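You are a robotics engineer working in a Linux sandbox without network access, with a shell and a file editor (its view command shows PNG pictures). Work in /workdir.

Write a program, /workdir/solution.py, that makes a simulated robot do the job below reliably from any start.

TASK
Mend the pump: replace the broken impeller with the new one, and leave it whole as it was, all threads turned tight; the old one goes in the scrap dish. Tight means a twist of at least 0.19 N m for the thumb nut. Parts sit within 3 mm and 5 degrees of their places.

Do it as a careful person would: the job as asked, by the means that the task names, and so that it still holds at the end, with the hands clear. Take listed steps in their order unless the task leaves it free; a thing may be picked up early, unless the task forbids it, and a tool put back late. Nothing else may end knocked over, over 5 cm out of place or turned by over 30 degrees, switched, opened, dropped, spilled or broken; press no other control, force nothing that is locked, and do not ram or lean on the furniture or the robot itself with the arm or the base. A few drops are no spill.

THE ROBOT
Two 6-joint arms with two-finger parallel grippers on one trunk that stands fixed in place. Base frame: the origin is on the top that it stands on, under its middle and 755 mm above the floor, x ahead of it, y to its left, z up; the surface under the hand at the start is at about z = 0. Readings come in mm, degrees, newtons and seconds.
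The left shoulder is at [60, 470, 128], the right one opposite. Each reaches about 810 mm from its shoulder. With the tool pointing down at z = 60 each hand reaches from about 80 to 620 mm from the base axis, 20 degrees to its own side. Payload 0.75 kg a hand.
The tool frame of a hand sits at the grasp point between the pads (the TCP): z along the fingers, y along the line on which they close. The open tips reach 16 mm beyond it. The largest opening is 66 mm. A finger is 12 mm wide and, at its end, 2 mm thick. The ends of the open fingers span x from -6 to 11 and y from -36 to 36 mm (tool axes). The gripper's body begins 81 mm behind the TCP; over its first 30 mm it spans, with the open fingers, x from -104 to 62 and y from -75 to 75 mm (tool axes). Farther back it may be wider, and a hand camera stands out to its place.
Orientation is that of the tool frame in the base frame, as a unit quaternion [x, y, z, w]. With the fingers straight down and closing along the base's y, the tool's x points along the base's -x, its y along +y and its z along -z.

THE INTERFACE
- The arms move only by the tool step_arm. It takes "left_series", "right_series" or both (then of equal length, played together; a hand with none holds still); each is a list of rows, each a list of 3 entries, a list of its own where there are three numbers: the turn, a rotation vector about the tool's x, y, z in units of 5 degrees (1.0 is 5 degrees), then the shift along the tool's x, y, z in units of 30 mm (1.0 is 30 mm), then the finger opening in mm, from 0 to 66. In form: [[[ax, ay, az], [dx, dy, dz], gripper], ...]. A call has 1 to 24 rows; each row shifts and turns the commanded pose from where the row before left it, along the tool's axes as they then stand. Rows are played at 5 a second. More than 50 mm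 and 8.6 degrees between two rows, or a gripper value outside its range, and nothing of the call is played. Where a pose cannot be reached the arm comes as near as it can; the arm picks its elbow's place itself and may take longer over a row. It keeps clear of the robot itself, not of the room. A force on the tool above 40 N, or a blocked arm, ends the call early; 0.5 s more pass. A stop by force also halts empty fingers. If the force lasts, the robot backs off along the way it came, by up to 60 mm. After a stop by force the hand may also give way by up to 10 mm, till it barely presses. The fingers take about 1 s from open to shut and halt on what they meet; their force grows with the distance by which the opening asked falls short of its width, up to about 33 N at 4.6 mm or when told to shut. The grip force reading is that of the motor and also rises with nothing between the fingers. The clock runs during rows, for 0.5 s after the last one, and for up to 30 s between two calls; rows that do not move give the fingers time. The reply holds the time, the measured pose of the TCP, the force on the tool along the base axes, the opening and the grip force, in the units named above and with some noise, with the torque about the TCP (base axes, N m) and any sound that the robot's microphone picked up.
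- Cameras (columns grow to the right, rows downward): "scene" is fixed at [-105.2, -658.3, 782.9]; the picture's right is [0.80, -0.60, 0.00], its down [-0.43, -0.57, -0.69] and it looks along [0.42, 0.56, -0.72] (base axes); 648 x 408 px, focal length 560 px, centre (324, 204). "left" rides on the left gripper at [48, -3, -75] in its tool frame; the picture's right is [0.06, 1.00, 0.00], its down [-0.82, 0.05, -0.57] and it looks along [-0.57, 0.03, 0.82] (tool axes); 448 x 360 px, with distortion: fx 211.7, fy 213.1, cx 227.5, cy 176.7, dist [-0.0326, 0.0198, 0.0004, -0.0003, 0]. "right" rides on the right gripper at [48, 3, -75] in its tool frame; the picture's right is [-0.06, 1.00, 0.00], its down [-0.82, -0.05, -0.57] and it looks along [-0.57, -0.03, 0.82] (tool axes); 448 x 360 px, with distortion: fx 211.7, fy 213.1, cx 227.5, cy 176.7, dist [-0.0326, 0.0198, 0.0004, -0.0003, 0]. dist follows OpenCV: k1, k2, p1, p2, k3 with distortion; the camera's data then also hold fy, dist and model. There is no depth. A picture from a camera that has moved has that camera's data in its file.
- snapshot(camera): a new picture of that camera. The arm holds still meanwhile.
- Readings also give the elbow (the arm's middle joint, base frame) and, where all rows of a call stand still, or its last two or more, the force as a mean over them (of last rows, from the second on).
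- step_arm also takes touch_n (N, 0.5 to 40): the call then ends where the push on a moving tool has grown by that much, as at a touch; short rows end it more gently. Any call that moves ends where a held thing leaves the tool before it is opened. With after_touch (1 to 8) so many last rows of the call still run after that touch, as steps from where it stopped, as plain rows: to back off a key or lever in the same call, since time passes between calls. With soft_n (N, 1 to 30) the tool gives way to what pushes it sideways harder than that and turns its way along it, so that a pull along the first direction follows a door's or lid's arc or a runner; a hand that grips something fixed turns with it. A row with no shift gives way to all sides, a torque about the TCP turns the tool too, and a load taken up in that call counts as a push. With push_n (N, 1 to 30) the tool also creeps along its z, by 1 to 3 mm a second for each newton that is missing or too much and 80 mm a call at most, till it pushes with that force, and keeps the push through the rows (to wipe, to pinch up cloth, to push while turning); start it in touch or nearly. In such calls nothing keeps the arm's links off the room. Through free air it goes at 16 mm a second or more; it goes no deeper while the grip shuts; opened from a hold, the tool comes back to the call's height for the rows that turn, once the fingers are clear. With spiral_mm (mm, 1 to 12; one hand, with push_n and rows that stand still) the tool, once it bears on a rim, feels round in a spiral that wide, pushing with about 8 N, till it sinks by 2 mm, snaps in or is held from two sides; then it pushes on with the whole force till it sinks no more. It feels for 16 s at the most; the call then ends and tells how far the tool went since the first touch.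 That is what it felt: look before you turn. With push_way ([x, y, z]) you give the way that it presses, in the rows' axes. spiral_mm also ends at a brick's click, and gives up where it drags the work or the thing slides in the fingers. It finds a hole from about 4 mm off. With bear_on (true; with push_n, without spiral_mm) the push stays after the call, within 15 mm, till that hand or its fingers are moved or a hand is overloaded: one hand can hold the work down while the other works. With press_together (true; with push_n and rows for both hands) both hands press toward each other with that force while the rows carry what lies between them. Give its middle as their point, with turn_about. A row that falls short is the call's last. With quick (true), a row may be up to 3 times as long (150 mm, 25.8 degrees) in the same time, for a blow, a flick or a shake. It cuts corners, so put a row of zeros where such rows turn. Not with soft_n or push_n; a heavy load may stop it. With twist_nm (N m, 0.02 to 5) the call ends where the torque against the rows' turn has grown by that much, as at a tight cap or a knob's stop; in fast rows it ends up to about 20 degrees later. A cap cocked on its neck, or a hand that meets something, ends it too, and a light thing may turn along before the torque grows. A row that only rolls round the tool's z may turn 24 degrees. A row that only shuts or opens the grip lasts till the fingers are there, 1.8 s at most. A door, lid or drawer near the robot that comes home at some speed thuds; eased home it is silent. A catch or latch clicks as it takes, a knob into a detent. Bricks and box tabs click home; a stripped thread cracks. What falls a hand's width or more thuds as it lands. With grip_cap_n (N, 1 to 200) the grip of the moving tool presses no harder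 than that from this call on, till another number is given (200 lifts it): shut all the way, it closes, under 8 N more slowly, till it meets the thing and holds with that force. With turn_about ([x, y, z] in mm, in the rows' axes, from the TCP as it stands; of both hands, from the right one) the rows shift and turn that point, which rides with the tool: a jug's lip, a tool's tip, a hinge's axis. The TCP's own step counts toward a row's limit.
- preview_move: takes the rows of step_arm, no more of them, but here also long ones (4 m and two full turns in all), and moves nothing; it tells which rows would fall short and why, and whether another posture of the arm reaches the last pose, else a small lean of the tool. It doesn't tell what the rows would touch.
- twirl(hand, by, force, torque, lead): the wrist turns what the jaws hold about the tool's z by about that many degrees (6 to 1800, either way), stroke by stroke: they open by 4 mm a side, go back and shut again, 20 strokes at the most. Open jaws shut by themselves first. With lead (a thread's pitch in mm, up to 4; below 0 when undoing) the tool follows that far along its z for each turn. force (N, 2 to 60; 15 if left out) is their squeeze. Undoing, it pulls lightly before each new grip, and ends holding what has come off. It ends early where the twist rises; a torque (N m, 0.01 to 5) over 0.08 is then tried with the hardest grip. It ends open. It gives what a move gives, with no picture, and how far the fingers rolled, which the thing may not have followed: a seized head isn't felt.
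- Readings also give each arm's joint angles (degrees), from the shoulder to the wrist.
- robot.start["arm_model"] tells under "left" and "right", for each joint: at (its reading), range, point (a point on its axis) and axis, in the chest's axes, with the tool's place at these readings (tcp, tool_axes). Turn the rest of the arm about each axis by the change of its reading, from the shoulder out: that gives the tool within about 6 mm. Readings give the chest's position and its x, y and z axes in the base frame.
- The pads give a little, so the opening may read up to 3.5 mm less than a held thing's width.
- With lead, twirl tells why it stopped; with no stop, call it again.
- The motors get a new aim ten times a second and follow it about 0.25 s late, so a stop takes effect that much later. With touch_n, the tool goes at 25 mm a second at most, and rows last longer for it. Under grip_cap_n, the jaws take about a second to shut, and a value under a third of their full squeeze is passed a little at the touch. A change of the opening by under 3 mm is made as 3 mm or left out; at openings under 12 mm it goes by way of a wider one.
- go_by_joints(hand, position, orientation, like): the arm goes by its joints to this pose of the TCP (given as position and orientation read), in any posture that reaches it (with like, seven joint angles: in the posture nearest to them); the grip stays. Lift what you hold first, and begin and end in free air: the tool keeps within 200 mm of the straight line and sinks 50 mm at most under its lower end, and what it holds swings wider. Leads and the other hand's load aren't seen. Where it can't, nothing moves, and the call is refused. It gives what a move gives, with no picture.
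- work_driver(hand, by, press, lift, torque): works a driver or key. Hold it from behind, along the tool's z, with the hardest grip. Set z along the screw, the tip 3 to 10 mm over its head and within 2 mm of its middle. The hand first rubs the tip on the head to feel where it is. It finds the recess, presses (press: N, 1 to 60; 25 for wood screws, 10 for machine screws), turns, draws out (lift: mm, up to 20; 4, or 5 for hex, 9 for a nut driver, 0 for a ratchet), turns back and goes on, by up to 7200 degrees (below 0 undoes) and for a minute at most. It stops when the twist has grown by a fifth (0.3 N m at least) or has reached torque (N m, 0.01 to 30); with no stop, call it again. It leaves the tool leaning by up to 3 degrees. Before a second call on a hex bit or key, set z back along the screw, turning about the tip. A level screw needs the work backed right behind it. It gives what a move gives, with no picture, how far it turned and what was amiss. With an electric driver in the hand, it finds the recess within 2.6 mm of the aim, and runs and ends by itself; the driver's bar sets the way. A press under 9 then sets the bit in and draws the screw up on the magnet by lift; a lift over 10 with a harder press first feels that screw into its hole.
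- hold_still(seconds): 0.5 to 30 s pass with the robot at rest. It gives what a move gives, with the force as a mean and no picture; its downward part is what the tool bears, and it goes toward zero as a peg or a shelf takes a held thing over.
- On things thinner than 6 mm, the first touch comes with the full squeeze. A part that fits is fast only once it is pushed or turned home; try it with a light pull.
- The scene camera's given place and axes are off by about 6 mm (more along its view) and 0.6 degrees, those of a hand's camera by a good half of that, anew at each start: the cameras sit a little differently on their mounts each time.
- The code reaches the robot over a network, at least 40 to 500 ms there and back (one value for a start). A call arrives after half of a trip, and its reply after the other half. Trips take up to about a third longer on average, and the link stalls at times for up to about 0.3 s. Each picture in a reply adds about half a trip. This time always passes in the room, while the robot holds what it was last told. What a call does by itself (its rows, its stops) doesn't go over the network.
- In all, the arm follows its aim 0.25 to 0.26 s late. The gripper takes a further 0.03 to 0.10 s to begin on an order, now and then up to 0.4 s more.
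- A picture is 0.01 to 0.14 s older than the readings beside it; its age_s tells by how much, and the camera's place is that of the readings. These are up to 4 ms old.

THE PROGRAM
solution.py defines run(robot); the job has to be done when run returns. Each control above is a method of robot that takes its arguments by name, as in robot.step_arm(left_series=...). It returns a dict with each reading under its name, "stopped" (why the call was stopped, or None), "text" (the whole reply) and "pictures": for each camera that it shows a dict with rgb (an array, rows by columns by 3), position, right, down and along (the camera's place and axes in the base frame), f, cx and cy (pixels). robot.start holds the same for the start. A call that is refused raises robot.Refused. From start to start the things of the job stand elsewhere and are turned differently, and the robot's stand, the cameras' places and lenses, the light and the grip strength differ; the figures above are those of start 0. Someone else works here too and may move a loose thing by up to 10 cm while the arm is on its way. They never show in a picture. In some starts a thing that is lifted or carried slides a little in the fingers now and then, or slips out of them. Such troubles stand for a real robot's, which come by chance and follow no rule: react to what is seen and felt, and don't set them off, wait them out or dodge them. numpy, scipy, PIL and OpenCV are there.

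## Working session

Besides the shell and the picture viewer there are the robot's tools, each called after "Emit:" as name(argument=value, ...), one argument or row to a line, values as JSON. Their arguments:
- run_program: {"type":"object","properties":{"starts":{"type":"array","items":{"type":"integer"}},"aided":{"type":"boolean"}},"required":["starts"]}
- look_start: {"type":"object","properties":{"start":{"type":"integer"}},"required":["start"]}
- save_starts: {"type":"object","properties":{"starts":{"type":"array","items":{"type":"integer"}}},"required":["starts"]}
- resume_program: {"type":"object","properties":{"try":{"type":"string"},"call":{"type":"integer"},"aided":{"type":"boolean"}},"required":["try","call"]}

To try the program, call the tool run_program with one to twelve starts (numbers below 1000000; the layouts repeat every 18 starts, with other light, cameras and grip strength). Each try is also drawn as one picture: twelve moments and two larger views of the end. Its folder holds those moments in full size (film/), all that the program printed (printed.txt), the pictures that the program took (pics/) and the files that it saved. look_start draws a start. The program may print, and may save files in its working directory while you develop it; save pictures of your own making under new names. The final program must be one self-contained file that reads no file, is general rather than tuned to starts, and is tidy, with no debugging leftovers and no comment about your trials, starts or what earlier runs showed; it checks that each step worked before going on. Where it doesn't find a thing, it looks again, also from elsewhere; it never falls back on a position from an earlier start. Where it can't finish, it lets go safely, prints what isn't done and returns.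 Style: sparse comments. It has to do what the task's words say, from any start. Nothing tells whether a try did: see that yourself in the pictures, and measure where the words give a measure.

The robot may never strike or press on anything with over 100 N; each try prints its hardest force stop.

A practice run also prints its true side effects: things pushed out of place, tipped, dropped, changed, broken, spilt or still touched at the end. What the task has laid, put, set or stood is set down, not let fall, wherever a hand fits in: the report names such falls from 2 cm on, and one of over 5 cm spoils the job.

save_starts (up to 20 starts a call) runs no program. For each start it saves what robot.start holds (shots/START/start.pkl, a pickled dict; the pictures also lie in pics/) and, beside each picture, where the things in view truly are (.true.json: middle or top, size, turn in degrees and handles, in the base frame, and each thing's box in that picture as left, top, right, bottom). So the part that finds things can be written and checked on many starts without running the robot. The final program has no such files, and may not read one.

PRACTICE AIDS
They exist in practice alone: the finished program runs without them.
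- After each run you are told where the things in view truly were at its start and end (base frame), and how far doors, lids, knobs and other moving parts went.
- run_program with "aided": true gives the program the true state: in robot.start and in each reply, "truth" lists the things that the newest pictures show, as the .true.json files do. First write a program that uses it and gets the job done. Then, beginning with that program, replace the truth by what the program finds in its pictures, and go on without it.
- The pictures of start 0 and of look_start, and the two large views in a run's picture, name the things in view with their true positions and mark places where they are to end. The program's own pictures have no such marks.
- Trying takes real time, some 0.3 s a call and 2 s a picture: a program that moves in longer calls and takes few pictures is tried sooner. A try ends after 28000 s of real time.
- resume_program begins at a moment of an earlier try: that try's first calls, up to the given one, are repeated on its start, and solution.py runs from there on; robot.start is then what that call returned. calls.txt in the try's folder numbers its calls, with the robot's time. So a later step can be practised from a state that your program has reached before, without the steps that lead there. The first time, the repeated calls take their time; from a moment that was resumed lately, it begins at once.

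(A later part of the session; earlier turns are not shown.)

Emit:
run_program(
  starts=[7,0,2,1],
  aided=true,
)

```text
start 7: the program ran to its end; ended at 992 s after 621 calls; force stops 1, the hardest at 40 N; side effects: none; picture: runs/016_start7/film.png
truly, at the start (base frame, mm): drain pump motor middle [360.0, -110.0, 52.0], turned -94.0 degrees; new impeller middle [291.0, 144.0, 16.0], turned -151.0 degrees; pump housing middle [358.0, -110.0, 90.0], turned -94.0 degrees; thumb nut middle [412.0, -114.0, 104.0], turned -94.0 degrees; thumb nut middle [342.0, -61.0, 104.0], turned -94.0 degrees; thumb nut middle [335.0, -155.0, 104.0], turned -94.0 degrees; pump scrap top [249.0, -330.0, 4.0], turned -99.0 degrees; scrap dish middle [249.0, -330.0, 15.0], turned -99.0 degrees; large fountain tier middle [60.0, -140.0, 16.0], turned -81.0 degrees; drain pump leaflet middle [595.0, -100.0, 133.0], turned -90.0 degrees
truly, at the end (base frame, mm): drain pump motor middle [380.0, -140.0, 52.0], turned -104.0 degrees; new impeller middle [380.0, -140.0, 66.0], turned 75.0 degrees; pump housing middle [378.0, -140.0, 90.0], turned -104.0 degrees; shaft cap middle [380.0, -140.0, 83.0], turned -83.0 degrees; thumb nut middle [430.0, -152.0, 109.0], turned 12.0 degrees; thumb nut middle [370.0, -89.0, 104.0], turned 86.0 degrees; thumb nut middle [347.0, -180.0, 104.0], turned 63.0 degrees; broken impeller middle [251.0, -329.0, 14.0], turned -102.0 degrees; pump scrap top [249.0, -330.0, 4.0], turned -99.0 degrees; drain pump leaflet middle [595.0, -100.0, 133.0], turned -90.0 degrees; scrap dish middle [249.0, -330.0, 15.0], turned -99.0 degrees; pump spares tray middle [325.0, 150.0, 8.0], turned -90.0 degrees; large fountain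 tier middle [60.0, -140.0, 16.0], turned -81.0 degrees; juice jug middle [635.0, 260.0, 65.0], turned 0.0 degrees; sparkling water jug middle [635.0, -460.0, 65.0], turned 0.0 degrees

start 0: the program ran to its end; ended at 1023 s after 628 calls; force stops 0; side effects: none; picture: runs/016_start0/film.png
truly, at the start (base frame, mm): drain pump motor middle [229.0, -112.0, 52.0], turned -79.0 degrees; new impeller middle [304.0, 140.0, 16.0], turned 155.0 degrees; pump housing middle [227.0, -112.0, 90.0], turned -79.0 degrees; thumb nut middle [280.0, -102.0, 104.0], turned -79.0 degrees; thumb nut middle [199.0, -69.0, 104.0], turned -79.0 degrees; thumb nut middle [216.0, -162.0, 104.0], turned -79.0 degrees; pump scrap top [252.0, -356.0, 4.0], turned -69.0 degrees; scrap dish middle [252.0, -356.0, 15.0], turned -69.0 degrees; sparkling water jug middle [635.0, -460.0, 65.0], turned 0.0 degrees; pump spares tray middle [325.0, 150.0, 8.0], turned -90.0 degrees
truly, at the end (base frame, mm): drain pump motor middle [230.0, -111.0, 52.0], turned -80.0 degrees; new impeller middle [230.0, -111.0, 66.0], turned 9.0 degrees; shaft cap middle [230.0, -111.0, 83.0], turned 11.0 degrees; thumb nut middle [486.0, -75.0, 11.0], turned 103.0 degrees; thumb nut middle [36.0, -82.0, 11.0], turned -8.0 degrees; broken impeller middle [250.0, -358.0, 14.0], turned -107.0 degrees; pump scrap top [252.0, -356.0, 4.0], turned -69.0 degrees; large fountain tier middle [64.0, -142.0, 16.0], turned -81.0 degrees; scrap dish middle [252.0, -356.0, 15.0], turned -69.0 degrees; pump spares tray middle [325.0, 150.0, 8.0], turned -90.0 degrees; juice jug middle [635.0, 260.0, 65.0], turned 0.0 degrees
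failed

start 2: the program ran to its end; ended at 436 s after 236 calls; force stops 2, the hardest at 45 N; side effects: none; picture: runs/016_start2/film.png
truly, at the start (base frame, mm): drain pump motor middle [299.0, -129.0, 52.0], turned -106.0 degrees; new impeller middle [275.0, 110.0, 16.0], turned -90.0 degrees; pump housing middle [297.0, -128.0, 90.0], turned -106.0 degrees; thumb nut middle [349.0, -142.0, 104.0], turned -105.0 degrees; thumb nut middle [290.0, -77.0, 104.0], turned -105.0 degrees; thumb nut middle [265.0, -168.0, 104.0], turned -105.0 degrees; pump scrap top [242.0, -352.0, 4.0], turned -87.0 degrees; scrap dish middle [242.0, -352.0, 15.0], turned -87.0 degrees; sparkling water jug middle [635.0, -460.0, 65.0], turned 0.0 degrees
truly, at the end (base frame, mm): drain pump motor middle [299.0, -129.0, 52.0], turned -105.0 degrees; new impeller middle [275.0, 110.0, 16.0], turned -90.0 degrees; pump housing middle [367.0, -365.0, 34.0], turned -48.0 degrees; shaft cap middle [299.0, -129.0, 83.0], turned -105.0 degrees; thumb nut middle [360.0, -300.0, 8.0], turned -103.0 degrees; thumb nut middle [153.0, -236.0, 8.0], turned -83.0 degrees; thumb nut middle [85.0, -234.0, 8.0], turned -68.0 degrees; broken impeller middle [299.0, -129.0, 66.0], turned -105.0 degrees; pump scrap top [242.0, -352.0, 4.0], turned -87.0 degrees; scrap dish middle [242.0, -352.0, 15.0], turned -87.0 degrees; sparkling water jug middle [635.0, -460.0, 65.0], turned 0.0 degrees; drain pump leaflet middle [595.0, -100.0, 133.0], turned -90.0 degrees; juice jug middle [635.0, 260.0, 65.0], turned 0.0 degrees; large fountain tier middle [60.0, -140.0, 16.0], turned -81.0 degrees; pump spares tray middle [325.0, 150.0, 8.0], turned -90.0 degrees
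failed

start 1: the program ran to its end; ended at 1034 s after 595 calls; force stops 0; side effects: none; picture: runs/016_start1/film.png
truly, at the start (base frame, mm): drain pump motor middle [355.0, -94.0, 52.0], turned -84.0 degrees; new impeller middle [292.0, 149.0, 16.0], turned -147.0 degrees; pump housing middle [353.0, -94.0, 90.0], turned -84.0 degrees; thumb nut middle [407.0, -89.0, 104.0], turned -84.0 degrees; thumb nut middle [329.0, -49.0, 104.0], turned -84.0 degrees; thumb nut middle [338.0, -143.0, 104.0], turned -84.0 degrees; pump scrap top [243.0, -304.0, 4.0], turned -100.0 degrees; pump spares tray middle [325.0, 150.0, 8.0], turned -90.0 degrees; scrap dish middle [243.0, -304.0, 15.0], turned -100.0 degrees; drain pump leaflet middle [595.0, -100.0, 133.0], turned -90.0 degrees; large fountain tier middle [60.0, -140.0, 16.0], turned -81.0 degrees; juice jug middle [635.0, 260.0, 65.0], turned 0.0 degrees
truly, at the end (base frame, mm): drain pump motor middle [439.0, -87.0, 52.0], turned 75.0 degrees; new impeller middle [439.0, -87.0, 66.0], turned -106.0 degrees; pump housing middle [442.0, -88.0, 90.0], turned 75.0 degrees; thumb nut middle [389.0, -74.0, 110.0], turned 116.0 degrees; thumb nut middle [418.0, -49.0, 68.0], turned 133.0 degrees; thumb nut middle [163.0, -204.0, 8.0], turned -61.0 degrees; broken impeller middle [243.0, -299.0, 14.0], turned -92.0 degrees; pump scrap top [243.0, -304.0, 4.0], turned -100.0 degrees; drain pump leaflet middle [656.0, -90.0, 133.0], turned -81.0 degrees; pump spares tray middle [319.0, 176.0, 8.0], turned -83.0 degrees; scrap dish middle [243.0, -304.0, 15.0], turned -100.0 degrees; juice jug middle [635.0, 260.0, 65.0], turned 0.0 degrees; large fountain tier middle [60.0, -140.0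, 16.0], turned -81.0 degrees
failed
```

```bash
cd /workdir/runs; sed -n '/CHECKPOINT 9/,/CHECKPOINT 14/p' 016_start7/log.txt | cut -c1-330 | grep -v -E '^ '; echo; sed -n '/CHECKPOINT 5/,$p' 016_start2/log.txt | cut -c1-200 | grep -v -E '^ '
```

```text
=== CHECKPOINT 9 call 325 time 567.4 fit the new impeller
328 572 r found new impeller 69 0.95 [35.68 -2.22 0.17 0.07 -0.04 -0.11] |Fz -2 Tz -0.07 w 66.0
330 574 r found new impeller 95 0.98 [0.26 0.14 0.13 0.01 -0.05 -0.06] |Fz -2 Tz -0.08 w 66.0
341 585 r settled 7 [0.23 0.04 -2.43 0.07 -0.12 -0.68] |Fz 25 Tz 0.38 w 55.8
342 587 r take new impeller [2.37 -0.23 25.43] |Fz 27 Tz 0.33 w 40.6
345 592 r pump 216 0.9 [-0.49 -1.36 -0.66 0.01 0.02 0.] |Fz 2 Tz 0.01 w 40.3
345 592 r in hand new impeller 88 0.97 [0 -0.9 0 0.2 0 -0.4] 93 0.96 [-0.2 -0.9 0.4 0.7 -0.6 -0.3] |Fz 2 Tz 0.01 w 40.3
353 601 r settled 6 [0.3 -0.07 0.48 0.35 -0.32 -0.26] |Fz -2 Tz 0.0 w 40.3
354 603 r dipped [0 0.] [-1.01 0.1 -12.33 -1.68 0.] |Fz 2 Tz 0.03 w 40.3
357 607 r sunk 4.0 [-0.22 0.28 1.56 0.17 -0.2 0.04] |Fz 24 Tz 0.18 w 40.3
362 612 r pump 390 0.91 [-0.07 0.23 0.3 -0.03 0.1 0.03] |Fz -8 Tz 0.0 w 66.0
362 612 r over seat new impeller (54, 0.81, array([-0.01, 0.01, 1.41, 0 , 0 , -0.])) |Fz -8 Tz 0.0 w 66.0
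363 612 r truth mot 358 -113 52 -94 0; imp 359 -113 66 86 0; hou 383 -510 34 -117 0; cap 149 -111 7 -6 0; nut 187 -164 8 -65 0; nut 355 -291 8 -101 0; nut 173 -230 8 -71 0; imp 251 -329 14 -102 0 |Fz -8 Tz 0.0 w 66.0
=== CHECKPOINT 10 call 363 time 611.9 fit the shaft cap
365 616 r found shaft cap 39 0.95 [0.07 -0.27 -0.1 0.01 -0.01 0.] |Fz 6 Tz -0.02 w 66.0
372 625 r take shaft cap [2.14 0.07 19.12] |Fz 2 Tz -0.01 w 14.6
375 629 r pump 274 0.9 [-0.19 0.04 -0.07 -0.03 -0.18 -0.02] |Fz -5 Tz -0.01 w 14.6
375 629 r in hand shaft cap 27 0.96 [0.3 -0.2 0 0 0 0.] 21 0.81 [0 -0.2 0.7 0.2 0 0.] |Fz -5 Tz -0.01 w 14.6
383 638 r settled 6 [0.43 -0.08 -0.33 0.68 -0.55 -0.03] |Fz -1 Tz 0.0 w 14.6
384 640 r dipped [0 0.] [0.5 -0.01 -7.37 -1.3 0.84] |Fz 2 Tz 0.01 w 14.6
385 642 r STOP None |Fz 14 Tz 0.04 w 14.6
385 642 r pushed 10 [0.77 0.36 -1.29 -0.85 0.59] right joints allow a turn about the tool's z of: [120.0, -220.0] | heard: snap | stops so far: 1, the hardest at 40 N |Fz 14 Tz 0.04 w 14.6
386 644 r STOP None |Fz 26 Tz 0.03 w 14.6
386 644 r pushed 20 [0.82 0.26 -1.23 -0.41 0.12] right joints allow a turn about the tool's z of: [120.0, -220.0] | stops so far: 1, the hardest at 40 N |Fz 26 Tz 0.03 w 14.6
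387 645 r STOP None |Fz 34 Tz 0.04 w 13.9
387 645 r pushed 28 [1.55 0.26 -4.08 0.03 -0.35] right joints allow a turn about the tool's z of: [120.0, -220.0] | stops so far: 1, the hardest at 40 N |Fz 34 Tz 0.04 w 13.9
393 652 r pump 392 0.89 [0.34 -0.28 -0.12 0.01 -0.04 0.03] |Fz 0 Tz 0.02 w 66.0
393 652 r over seat shaft cap (33, 1.0, array([0 , 0.01, 0.35, 0 , 0 , 0.])) |Fz 0 Tz 0.02 w 66.0
394 652 r truth mot 358 -113 52 -94 0; imp 358 -113 66 86 0; hou 383 -510 34 -117 0; cap 358 -113 83 -73 0; nut 187 -164 8 -65 0; nut 355 -291 8 -101 0; nut 173 -230 8 -71 0; imp 251 -329 14 -102 0 |Fz 0 Tz 0.02 w 66.0
=== CHECKPOINT 11 call 394 time 651.9 fit the housing
396 656 r found housing 255 0.98 [-0.11 -0.24 2.16 0.23 0.03 0.01] |Fz -2 Tz -0.05 w 66.0
403 665 r take housing [2.67 -0.14 65.5] |Fz 0 Tz 0.01 w 29.1
406 672 r pump 149 0.86 [-0.64 -0.01 0.23 -0.03 0.08 -0.36] |Fz -7 Tz -0.01 w 29.1
406 672 r in hand housing 177 0.6 [0.2 -0.5 0.2 -0.1 -0.3 -0.] 194 0.67 [0.1 -0.6 1. -0.3 -0.2 0.] |Fz -7 Tz -0.01 w 29.1
413 681 r dipped [0 0.] [-1.74 -0.42 -12.52 -1.1 1.24] |Fz 5 Tz 0.01 w 29.1
416 686 r sunk 4.0 [-0.06 -0.2 1.02 0.22 -0.3 0.07] |Fz 23 Tz 0.19 w 29.1
421 690 r pump 453 0.94 [0.56 -0.36 -0.06 0.32 -0.02 0.28] |Fz 3 Tz 0.08 w 66.0
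421 690 r over seat housing (253, 0.97, array([-0.02, -0.05, 0.49, 0.09, -0.07, -0.02])) |Fz 3 Tz 0.08 w 66.0
422 690 r truth mot 358 -113 52 -94 0; imp 358 -113 66 86 0; hou 357 -113 90 -94 0; cap 358 -113 83 -73 0; nut 187 -164 8 -65 0; nut 355 -291 8 -101 0; nut 173 -230 8 -71 0; imp 251 -329 14 -102 0 |Fz 3 Tz 0.08 w 66.0
=== CHECKPOINT 12 call 422 time 690.3 turn a thumb nut tight
424 695 r found thumb nut 44 0.85 [-0.33 -0.54 0.3 0.01 0 -0.] |Fz 6 Tz 0.03 w 66.0
431 703 r take thumb nut [-0.3 0.22 22.06] |Fz -0 Tz 0.05 w 22.6
435 710 r pump 278 0.91 [0.16 -0.1 0 -0.15 0.17 -0.13] |Fz -6 Tz -0.06 w 22.6
435 710 r in hand thumb nut 38 0.82 [-2.3 -1.1 0 0 0 -0.] 41 0.86 [-1.3 -1.1 -1. -0.5 1.5 -0.] |Fz -6 Tz -0.06 w 22.6
444 720 r settled 7 [-0.13 0.29 1.05 -0.24 0.07 0.1] |Fz -2 Tz 0.01 w 22.6
445 722 r dipped [0 0.] [0.48 -0.55 0.03 0.58 0.25] |Fz 10 Tz 0.04 w 22.3
447 727 r stroke 0 169.0 right joints allow a turn about the tool's z of: [0.0, -340.0] | stops so far: 1, the hardest at 40 N nut 414 -118 109 124 0; nut 355 -291 8 -101 0; nut 173 -230 8 -71 0 |Fz 5 Tz 0.05 w 22.0
455 739 r stroke 1 169.28 right joints allow a turn about the tool's z of: [0.0, -340.0] | stops so far: 1, the hardest at 40 N nut 430 -141 109 15 0; nut 355 -291 8 -101 0; nut 173 -230 8 -71 0 |Fz -2 Tz 0.0 w 18.6
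462 750 r STOP stopped in row 7 (right hand): the torque grew by the amount asked; the commanded pose is now the measured one |Fz 2 Tz -0.01 w 18.6
462 750 r stroke 2 -42.82 right joints allow a turn about the tool's z of: [210.0, -130.0] | stops so far: 1, the hardest at 40 N | stopped in row 7 (right hand): the torque grew by the amount asked; the commanded pose is now the measured one |Fz 2 Tz -0.01 w 18.6
463 751 r twist -41.23 0.91 right joints allow a turn about the tool's z of: [210.0, -130.0] | stops so far: 1, the hardest at 40 N |Fz -1 Tz 0.11 w 18.6
464 752 r twist -39.15 1.33 right joints allow a turn about the tool's z of: [210.0, -130.0] | stops so far: 1, the hardest at 40 N |Fz 1 Tz 0.26 w 18.3
465 753 r twist -36.65 1.33 right joints allow a turn about the tool's z of: [210.0, -140.0] | stops so far: 1, the hardest at 40 N |Fz 1 Tz 0.19 w 18.3
466 753 r twist -33.63 0.81 right joints allow a turn about the tool's z of: [200.0, -140.0] | stops so far: 1, the hardest at 40 N |Fz -4 Tz 0.06 w 18.0
467 754 r twist -31.14 0.82 right joints allow a turn about the tool's z of: [200.0, -140.0] | stops so far: 1, the hardest at 40 N |Fz -0 Tz 0.07 w 18.6
468 755 r twist -28.57 0.75 right joints allow a turn about the tool's z of: [200.0, -140.0] | stops so far: 1, the hardest at 40 N |Fz -1 Tz 0.03 w 18.6
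469 756 r twist -26.09 0.77 right joints allow a turn about the tool's z of: [200.0, -150.0] | stops so far: 1, the hardest at 40 N |Fz 3 Tz 0.11 w 18.6
470 756 r twist -23.42 0.6 right joints allow a turn about the tool's z of: [190.0, -150.0] | stops so far: 1, the hardest at 40 N |Fz -1 Tz 0.02 w 18.6
471 757 r twist -21.06 0.74 right joints allow a turn about the tool's z of: [190.0, -150.0] | stops so far: 1, the hardest at 40 N |Fz 0 Tz 0.04 w 18.6
472 758 r twist -18.54 0.72 right joints allow a turn about the tool's z of: [190.0, -150.0] | stops so far: 1, the hardest at 40 N |Fz 0 Tz 0.02 w 18.6
473 759 r twist -16.03 0.71 right joints allow a turn about the tool's z of: [190.0, -160.0] | stops so far: 1, the hardest at 40 N |Fz -1 Tz -0.01 w 18.6
474 760 r twist -13.48 0.66 right joints allow a turn about the tool's z of: [180.0, -160.0] | stops so far: 1, the hardest at 40 N |Fz 1 Tz 0.05 w 18.6
475 760 r twist -10.91 0.59 right joints allow a turn about the tool's z of: [180.0, -160.0] | stops so far: 1, the hardest at 40 N |Fz 0 Tz -0.01 w 18.6
476 761 r twist -8.61 0.79 right joints allow a turn about the tool's z of: [180.0, -160.0] | stops so far: 1, the hardest at 40 N |Fz 1 Tz 0.01 w 18.6
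477 762 r twist -6.0 0.68 right joints allow a turn about the tool's z of: [180.0, -170.0] | stops so far: 1, the hardest at 40 N |Fz 1 Tz -0.02 w 18.6
483 767 r pump 369 0.89 [22.4 -24.8 -0.14 -0.18 -0.56 -9.21] |Fz 3 Tz 0.09 w 65.7
485 769 r pump 409 0.89 [0 -0.07 0.32 0.16 0.05 -0.05] |Fz 3 Tz -0.01 w 65.7
485 769 r over seat thumb nut (30, 0.97, array([0.01, -0.01, 4.73, 0.02, 0.01, 0.])) |Fz 3 Tz -0.01 w 65.7
486 769 r truth mot 382 -138 52 -104 0; imp 382 -138 66 76 0; hou 379 -137 90 -103 0; cap 382 -138 83 -82 0; nut 433 -150 109 13 0; nut 355 -291 8 -101 0; nut 173 -230 8 -71 0; imp 251 -329 14 -102 0 |Fz 3 Tz -0.01 w 65.7
=== CHECKPOINT 13 call 486 time 769.0 turn a thumb nut tight
488 772 r found thumb nut 53 1.0 [-0.04 -0.12 0.42 0 -0.01 -0.] |Fz 6 Tz 0.05 w 65.7
497 782 r take thumb nut [-0.02 -0.12 21.92] |Fz 1 Tz 0.11 w 23.6
501 790 r pump 248 0.8 [0.02 -0.28 1.03 -0.32 0.18 0.04] |Fz -6 Tz -0.05 w 23.6
501 790 r in hand thumb nut 36 0.75 [-0.2 -0.8 0 0 0 -0.] 37 0.78 [-0.4 -0.8 0.4 -0.5 0.9 -0.] |Fz -6 Tz -0.05 w 23.6
510 800 r settled 7 [-0.05 -0.37 -0.22 0.17 -0.06 0.2] |Fz 1 Tz 0.05 w 23.2
511 802 r dipped [0 0.] [0.05 1.14 -1.37 -0.07 -0.15] |Fz 12 Tz 0.03 w 22.3
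513 806 r stroke 0 169.17 right joints allow a turn about the tool's z of: [0.0, -340.0] | stops so far: 1, the hardest at 40 N nut 433 -150 109 12 0; nut 372 -87 109 130 0; nut 173 -230 8 -71 0 |Fz 10 Tz 0.03 w 22.3
521 821 r stroke 1 168.98 right joints allow a turn about the tool's z of: [0.0, -340.0] | stops so far: 1, the hardest at 40 N nut 430 -149 109 13 0; nut 368 -87 108 152 0; nut 173 -230 8 -71 0 |Fz 3 Tz 0.07 w 23.9
526 831 r stroke 2 169.13 right joints allow a turn about the tool's z of: [0.0, -340.0] | stops so far: 1, the hardest at 40 N |Fz 0 Tz 0.06 w 22.3
533 844 r stroke 3 168.83 right joints allow a turn about the tool's z of: [0.0, -340.0] | stops so far: 1, the hardest at 40 N |Fz -4 Tz -0.02 w 23.9
537 855 r stroke 4 168.88 right joints allow a turn about the tool's z of: [0.0, -340.0] | stops so far: 1, the hardest at 40 N |Fz 0 Tz 0.06 w 22.6
543 863 r take thumb nut [-0.03 -0.14 18.28] |Fz -3 Tz -0.02 w 23.9
544 868 r stroke 5 168.96 right joints allow a turn about the tool's z of: [0.0, -340.0] | stops so far: 1, the hardest at 40 N |Fz -4 Tz 0.02 w 23.9
548 874 r take thumb nut [-0.6 0.64 23.9] |Fz 0 Tz 0.01 w 22.0
549 877 r STOP stopped in row 9 (right hand): the torque grew by the amount asked; the commanded pose is now the measured one |Fz 2 Tz -0.54 w 22.3
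549 877 r stroke 6 -17.33 right joints allow a turn about the tool's z of: [190.0, -150.0] | stops so far: 1, the hardest at 40 N | stopped in row 9 (right hand): the torque grew by the amount asked; the commanded pose is now the measured one |Fz 2 Tz -0.54 w 22.3
550 878 r twist -17.43 2.59 right joints allow a turn about the tool's z of: [190.0, -150.0] | stops so far: 1, the hardest at 40 N |Fz 2 Tz 0.11 w 22.3
551 879 r twist -15.44 3.11 right joints allow a turn about the tool's z of: [190.0, -160.0] | stops so far: 1, the hardest at 40 N |Fz 5 Tz 0.17 w 22.3
552 880 r twist -13.14 3.31 right joints allow a turn about the tool's z of: [180.0, -160.0] | stops so far: 1, the hardest at 40 N |Fz 1 Tz 0.36 w 22.0
558 885 r pump 428 0.94 [-1.13 -0.47 -1.21 0.55 0.13 -0.44] |Fz 3 Tz 0.0 w 66.0
558 885 r over seat thumb nut (37, 0.96, array([0 , 0 , 0.25, 0 , 0 , -0.])) |Fz 3 Tz 0.0 w 66.0
559 885 r truth mot 380 -138 52 -104 0; imp 381 -138 66 75 0; hou 379 -138 90 -104 0; cap 380 -138 83 -83 0; nut 431 -151 109 12 0; nut 370 -87 104 86 0; nut 173 -230 8 -71 0; imp 251 -329 14 -102 0 |Fz 3 Tz 0.0 w 66.0
=== CHECKPOINT 14 call 559 time 885.1 turn a thumb nut tight

=== CHECKPOINT 5 call 223 time 414.3 take the housing off
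226 418 r pump 450 0.94 [0.35 -0.08 0.23 0.13 -0.13 0.38] |Fz -5 Tz 0.0 w 65.7
234 428 r take housing [1.89 1.21 65.68] |Fz 1 Tz -0.04 w 29.1
235 432 r park housing [430 -515. 0.] |Fz -9 Tz -0.05 w 29.1
236 436 r STOP stopped in row 13 (right hand): the held thing left the tool; the commanded pose is now the measured one |Fz 2 Tz 0.02 w 0.0
Traceback (most recent call last):
<run_path>.Slip: the housing slipped out
```

```bash
cd /workdir/dev; wc -l src/*.py *.py; cat src/a_math.py src/b_arm.py
```

```text
    76 src/a_math.py
   208 src/b_arm.py
   276 src/c_vision.py
    85 src/d_parts.py
   147 src/e_hand.py
   544 src/f_job.py
    39 ba.py
    47 base.py
    10 common.py
    12 ed.py
    31 exp1.py
    26 exp2.py
    13 exp3.py
    41 exp4.py
    13 exp5.py
    22 exp6.py
    11 exp7.py
    18 exp8.py
    13 exp9.py
   121 geo.py
    29 kin.py
    64 lib.py
    11 main1.py
    19 mont.py
    37 rec.py
    22 t1.py
     9 t10.py
     9 t11.py
    17 t12.py
    21 t13.py
    15 t14.py
     8 t15.py
    13 t16.py
    17 t17.py
    10 t18.py
    16 t19.py
    13 t2.py
     9 t20.py
    24 t21.py
    10 t22.py
    12 t23.py
    23 t24.py
     8 t25.py
    29 t3.py
    11 t4.py
    15 t5.py
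    22 t6.py
    15 t7.py
    24 t8.py
    30 t9.py
    51 vis.py
  2366 total
from dataclasses import dataclass
from functools import cached_property, partial
from itertools import combinations

import cv2
import numpy as np
from scipy import ndimage
from scipy.optimize import least_squares
from scipy.spatial.transform import Rotation

UP = np.array([0.0, 0.0, 1.0])
DOWN = np.diag([-1.0, 1.0, -1.0])


def rot(vector):
    return Rotation.from_rotvec(vector, degrees=True).as_matrix()


def rotvec(R):
    return Rotation.from_matrix(R).as_rotvec(degrees=True)


def rz(angle):
    return rot(UP * angle)


def frame(p=(0, 0, 0), R=np.eye(3)):
    T = np.eye(4)
    T[:3, :3], T[:3, 3] = R, p
    return T


def inv(T):
    return frame(-T[:3, :3].T @ T[:3, 3], T[:3, :3].T)


def apply(T, points):
    return np.asarray(points, float) @ T[:3, :3].T + T[:3, 3]


def shifted(T, by):
    return frame(T[:3, 3] + by, T[:3, :3])


def nudge(x):
    return frame(x[:3], rot(x[3:]))


def gap(A, B):
    """Shift (mm) and turn (degrees), along the outer axes, that lead from pose B to pose A."""
    return np.r_[A[:3, 3] - B[:3, 3], rotvec(A[:3, :3] @ B[:3, :3].T)]


def bearing(v):
    return np.degrees(np.arctan2(v[1], v[0]))


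def polar(radius, angle):
    return rz(angle)[:, 0] * radius


def wrap(angle, period=360.0):
    return (angle + period / 2) % period - period / 2


def unit(v):
    return v / (np.linalg.norm(v, axis=-1, keepdims=True) + 1e-9)


def tilt(T):
    return np.degrees(np.arccos(np.clip(T[2, 2], -1, 1)))


def hand_pose(p, heading):
    """Fingers straight down; the camera looks toward the heading."""
    return frame(p, rz(heading) @ DOWN)
JOINTS = [0, 1, 3, 4, 5, 6]
# Degrees that a joint's aim must lead it by: to move at all, to keep moving, and to bear its weight.
STICK = np.array([0.08, 1.05, 0.5, 0.12, 0.15, 0.15])
SLACK = np.array([0.15, 1.2, 0.55, 0.22, 0.3, 0.25])
SAG = np.array([0.0, 0.6, 0.4, 0.0, 0.03, 0.0])


class Trouble(Exception):
    pass


class Arm:
    """One arm: its calibrated kinematics, and moves that take up the joints' friction."""

    def __init__(self, robot, side):
        self.robot, self.side = robot, side
        model = robot.start["arm_model"][side]
        self.zero = np.array(model["at"])[JOINTS]
        self.range = np.array(model["range"])[JOINTS]
        chest = frame(robot.start["chest position"], np.array(robot.start["chest axes"]).T)
        self.points = apply(chest, np.array(model["point"])[JOINTS])
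        self.axes = unit(np.array(model["axis"])[JOINTS] @ chest[:3, :3].T)
        self.flange = chest @ frame(model["tcp"], rot(rotvec(np.array(model["tool_axes"]).T)))
        self.twists = np.zeros((6, 4, 4))
        for W, axis, point in zip(self.twists, self.axes, self.points):
            W[:3, :3], W[:3, 3] = np.cross(np.eye(3), axis), np.cross(point, axis)
        self.shoulder = self.points[1]
        self.errors = np.zeros(11)
        self.lead, self.adrift = SAG.copy(), True
        self.read(robot.start)
        self.opening = self.width

    def links(self, q):
        a = np.radians(q - self.zero)[:, None, None]
        steps = np.eye(4) + np.sin(a) * self.twists + (1 - np.cos(a)) * self.twists @ self.twists
        for k in range(1, 6):
            steps[k] = steps[k - 1] @ steps[k]
        return steps

    def nominal(self, q):
        return self.links(q)[5] @ self.flange

    def jacobian(self, q):
        links = self.links(q)
        axes = np.einsum("kij,kj->ki", links[:, :3, :3], self.axes)
        points = np.einsum("kij,kj->ki", links[:, :3, :3], self.points) + links[:, :3, 3]
        tcp = (links[5] @ self.flange)[:3, 3]
        return np.vstack([np.radians(np.cross(axes, tcp - points)).T, axes.T])

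    def actual(self, q, errors=None):
        """The tool's true pose at joint readings q: joint offsets, base shift and droop."""
        e = self.errors if errors is None else errors
        offsets = e[:6].copy()
        offsets[1:3] += e[9:11] * (self.jacobian(q)[2, 1:3] / 6.0)
        return shifted(self.nominal(q + offsets), e[6:9])

    def solve(self, T, q, forward=None):
        """Joint readings near q that give pose T, or None."""
        forward, q = forward or self.actual, q.copy()
        for _ in range(40):
            miss = gap(T, forward(q))
            if np.abs(miss).max() < 0.005:
                return q
            J = self.jacobian(q)
            step = np.linalg.solve(J.T @ J + 1e-4 * np.eye(6), J.T @ miss)
            q += step * min(1.0, 20.0 / np.abs(step).max())
        return None

    def swing(self, point):
        return bearing(point[:2] - self.shoulder[:2])

    def joints_for(self, T):
        side, swing = 1 if self.side == "right" else -1, self.swing(T[:3, 3])
        roll = wrap(swing - bearing(T[:2, 1]) + 90)
        q = self.solve(T, np.array([side * swing, 20.0, 75.0, 0.0, 85.0, side * roll]))
        if q is None:
            return None
        q[5] = wrap(q[5])
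        inside = np.all(q > self.range[:, 0] + 2) and np.all(q < self.range[:, 1] - 2)
        return q if inside and q[2] > 17 else None

    def read(self, reply):
        value = lambda name: np.array(reply[f"{self.side}_{name}"], float)
        pose = frame(value("position"), Rotation.from_quat(value("orientation")).as_matrix())
        rough = value("joint angles")[JOINTS]
        exact = self.solve(pose, rough, self.nominal)
        self.q = rough if exact is None else exact
        self.force, self.torque = value("contact_force"), value("ft_torque")
        self.width, self.squeeze = float(value("grip_width")), float(value("gripper_force"))
        self.reply = reply

    @property
    def pose(self):
        return self.actual(self.q)

    @property
    def position(self):
        return self.pose[:3, 3]

    @property
    def heading(self):
        return bearing(-self.pose[:2, 0])

    def play(self, aims, **options):
        """Plays joint aims as rows; returns why the call stopped, if it did."""
        aim, rows = self.q + self.lead, []
        for goal in aims:
            step = gap(self.nominal(goal - SAG), self.nominal(aim - SAG))
            n = int(max(np.linalg.norm(step[:3]) / 45, np.linalg.norm(step[3:]) / 8.2)) + 1
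            poses = [self.nominal(q - SAG) for q in np.linspace(aim, goal, n + 1)]
            for before, after in zip(poses, poses[1:]):
                step = gap(inv(before) @ after, np.eye(4))
                rows.append([(step[3:] / 5).round(6).tolist(), (step[:3] / 30).round(6).tolist(), float(self.opening)])
            aim = goal
        return self.send(rows, aim, **options)

    def send(self, rows, aim, **options):
        for first in range(0, len(rows), 24):
            self.read(self.robot.step_arm(**{f"{self.side}_series": rows[first:first + 24]}, **options))
            if self.reply["stopped"] or "push_n" in options:
                self.lead, self.adrift = SAG.copy(), True
                note(self, "STOP", self.reply["stopped"])  #D
                return self.reply["stopped"]
        self.lead = aim - self.q
        return None

    def path(self, T, pace, turn, over):
        """Joint angles along the line to pose T, raised to the heights that over gives."""
        goal, start = self.joints_for(T), self.position
        if goal is None:
            raise Trouble("a place is out of reach")
        swing = np.abs(goal - self.q)[3:].max()
        n = int(np.ceil(max(np.linalg.norm(T[:3, 3] - start) / pace, swing / turn, 1)))
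        line, rough = np.linspace(start, T[:3, 3], n + 1), np.linspace(self.q, goal, n + 1)
        if over:
            line[:, 2] = over(line)
        steps = [self.solve(frame(p, self.actual(q)[:3, :3]), q) for p, q in zip(line, rough)]
        steps = [q if exact is None else exact for exact, q in zip(steps, rough)]
        rise = [steps[0]] * 3 if line[0, 2] > start[2] + 3 else []
        drop = [steps[-1], goal] if line[-1, 2] > T[2, 3] + 0.1 else []
        return rise + steps[1:] + drop

    def move(self, T, pace=25.0, turn=7.5, rest=1, over=None):
        steps = self.path(T, pace, turn, over)
        way, aims = np.zeros(6), []
        for before, q in zip([self.q] + steps, steps):
            way = np.clip(way + (q - before) / 0.15, -1, 1)
            aims.append(q + way * SLACK)
        return self.play(aims + aims[-1:] * rest)

    def rise(self, by, pace=10.0):
        return self.move(shifted(self.pose, UP * by), pace)

    def grip(self, opening):
        self.opening = opening
        self.play([self.q + self.lead])

    def relax(self):
        self.play([self.q])

    def settle(self, T, within=0.7, height=1.5, tries=8):
        """Nudges the joints that stick short of pose T, the stiff ones only where it must."""
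        scale, extra = np.array([within, within, height, 1.0, 1.0, 1.0]), np.zeros(6)
        for k in range(tries):
            miss = gap(T, self.pose) / scale
            if max(np.hypot(*miss[:2]), *np.abs(miss[2:])) < 1:
                break
            stiff = 0.5 if np.abs(miss[2:5]).max() > 1 else 30.0
            cost = np.diag([3.0, stiff, stiff, 0.7, 0.7, 0.3])
            step = np.linalg.lstsq(np.vstack([self.jacobian(self.q) / scale[:, None], cost]), np.r_[miss, np.zeros(6)])[0]
            way, before = np.clip(step / 0.08, -1, 1), self.q
            extra *= extra * way > 0
            self.play([self.q + 1.1 * step + way * STICK + extra] * 2)
            extra += 0.25 * way * SLACK * (way * (self.q - before) < 0.4 * np.abs(step))
        if k > 5: note(self, "settled", k, gap(T, self.pose))  #D

    def nodded(self, q, down):
        """The joints with the shoulder alone turned so that the tool sinks this far."""
        return q - np.eye(6)[1] * down / self.jacobian(q)[2, 1]

    def dip(self, z):
        """Lowers the tool to this height by the shoulder alone, which keeps it from straying sideways."""
        start, down = self.q + np.eye(6)[1] * SLACK[1], self.position[2] - z
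        self.play([self.nodded(start, part) for part in np.linspace(0, down, max(int(down / 1.5), 0) + 2)] + [self.nodded(start, down)])

    def sink(self, T, beyond=12.0):
        """Lowers the tool to pose T and on till it stalls; returns how high above T that is."""
        for depth in np.arange(-4.0 if self.position[2] > T[2, 3] + 8 else 0.0, beyond + 1, 4.0):
            before = self.position[2]
            self.move(shifted(T, -UP * depth), pace=5.0 if depth < 0 else 2.0)
            if before - self.position[2] < 1.5 and self.position[2] > T[2, 3] - depth + 2.5:
                break
        note(self, "sunk", depth, gap(self.pose, T))  #D
        return self.position[2] - T[2, 3]

    def roll(self, angle, step=23.5, **options):
        """Turns the last joint alone, to this reading."""
        aim = self.q + self.lead
        n = int(abs(angle - aim[5]) / step) + 1
        rows = [[[0, 0, float(angle - aim[5]) / n / 5], [0, 0, 0], float(self.opening)]] * n
        return self.send(rows, np.r_[aim[:5], angle], **options)

    def reset(self):
        """In free air, commands the pose as it is read, so that the command is known again."""
        q, T = self.q, self.nominal(self.q)
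        self.read(self.robot.go_by_joints(hand=self.side, position=T[:3, 3].tolist(),
                                          orientation=Rotation.from_matrix(T[:3, :3]).as_quat().tolist()))
        self.lead, self.adrift = q + SAG - self.q, False
```

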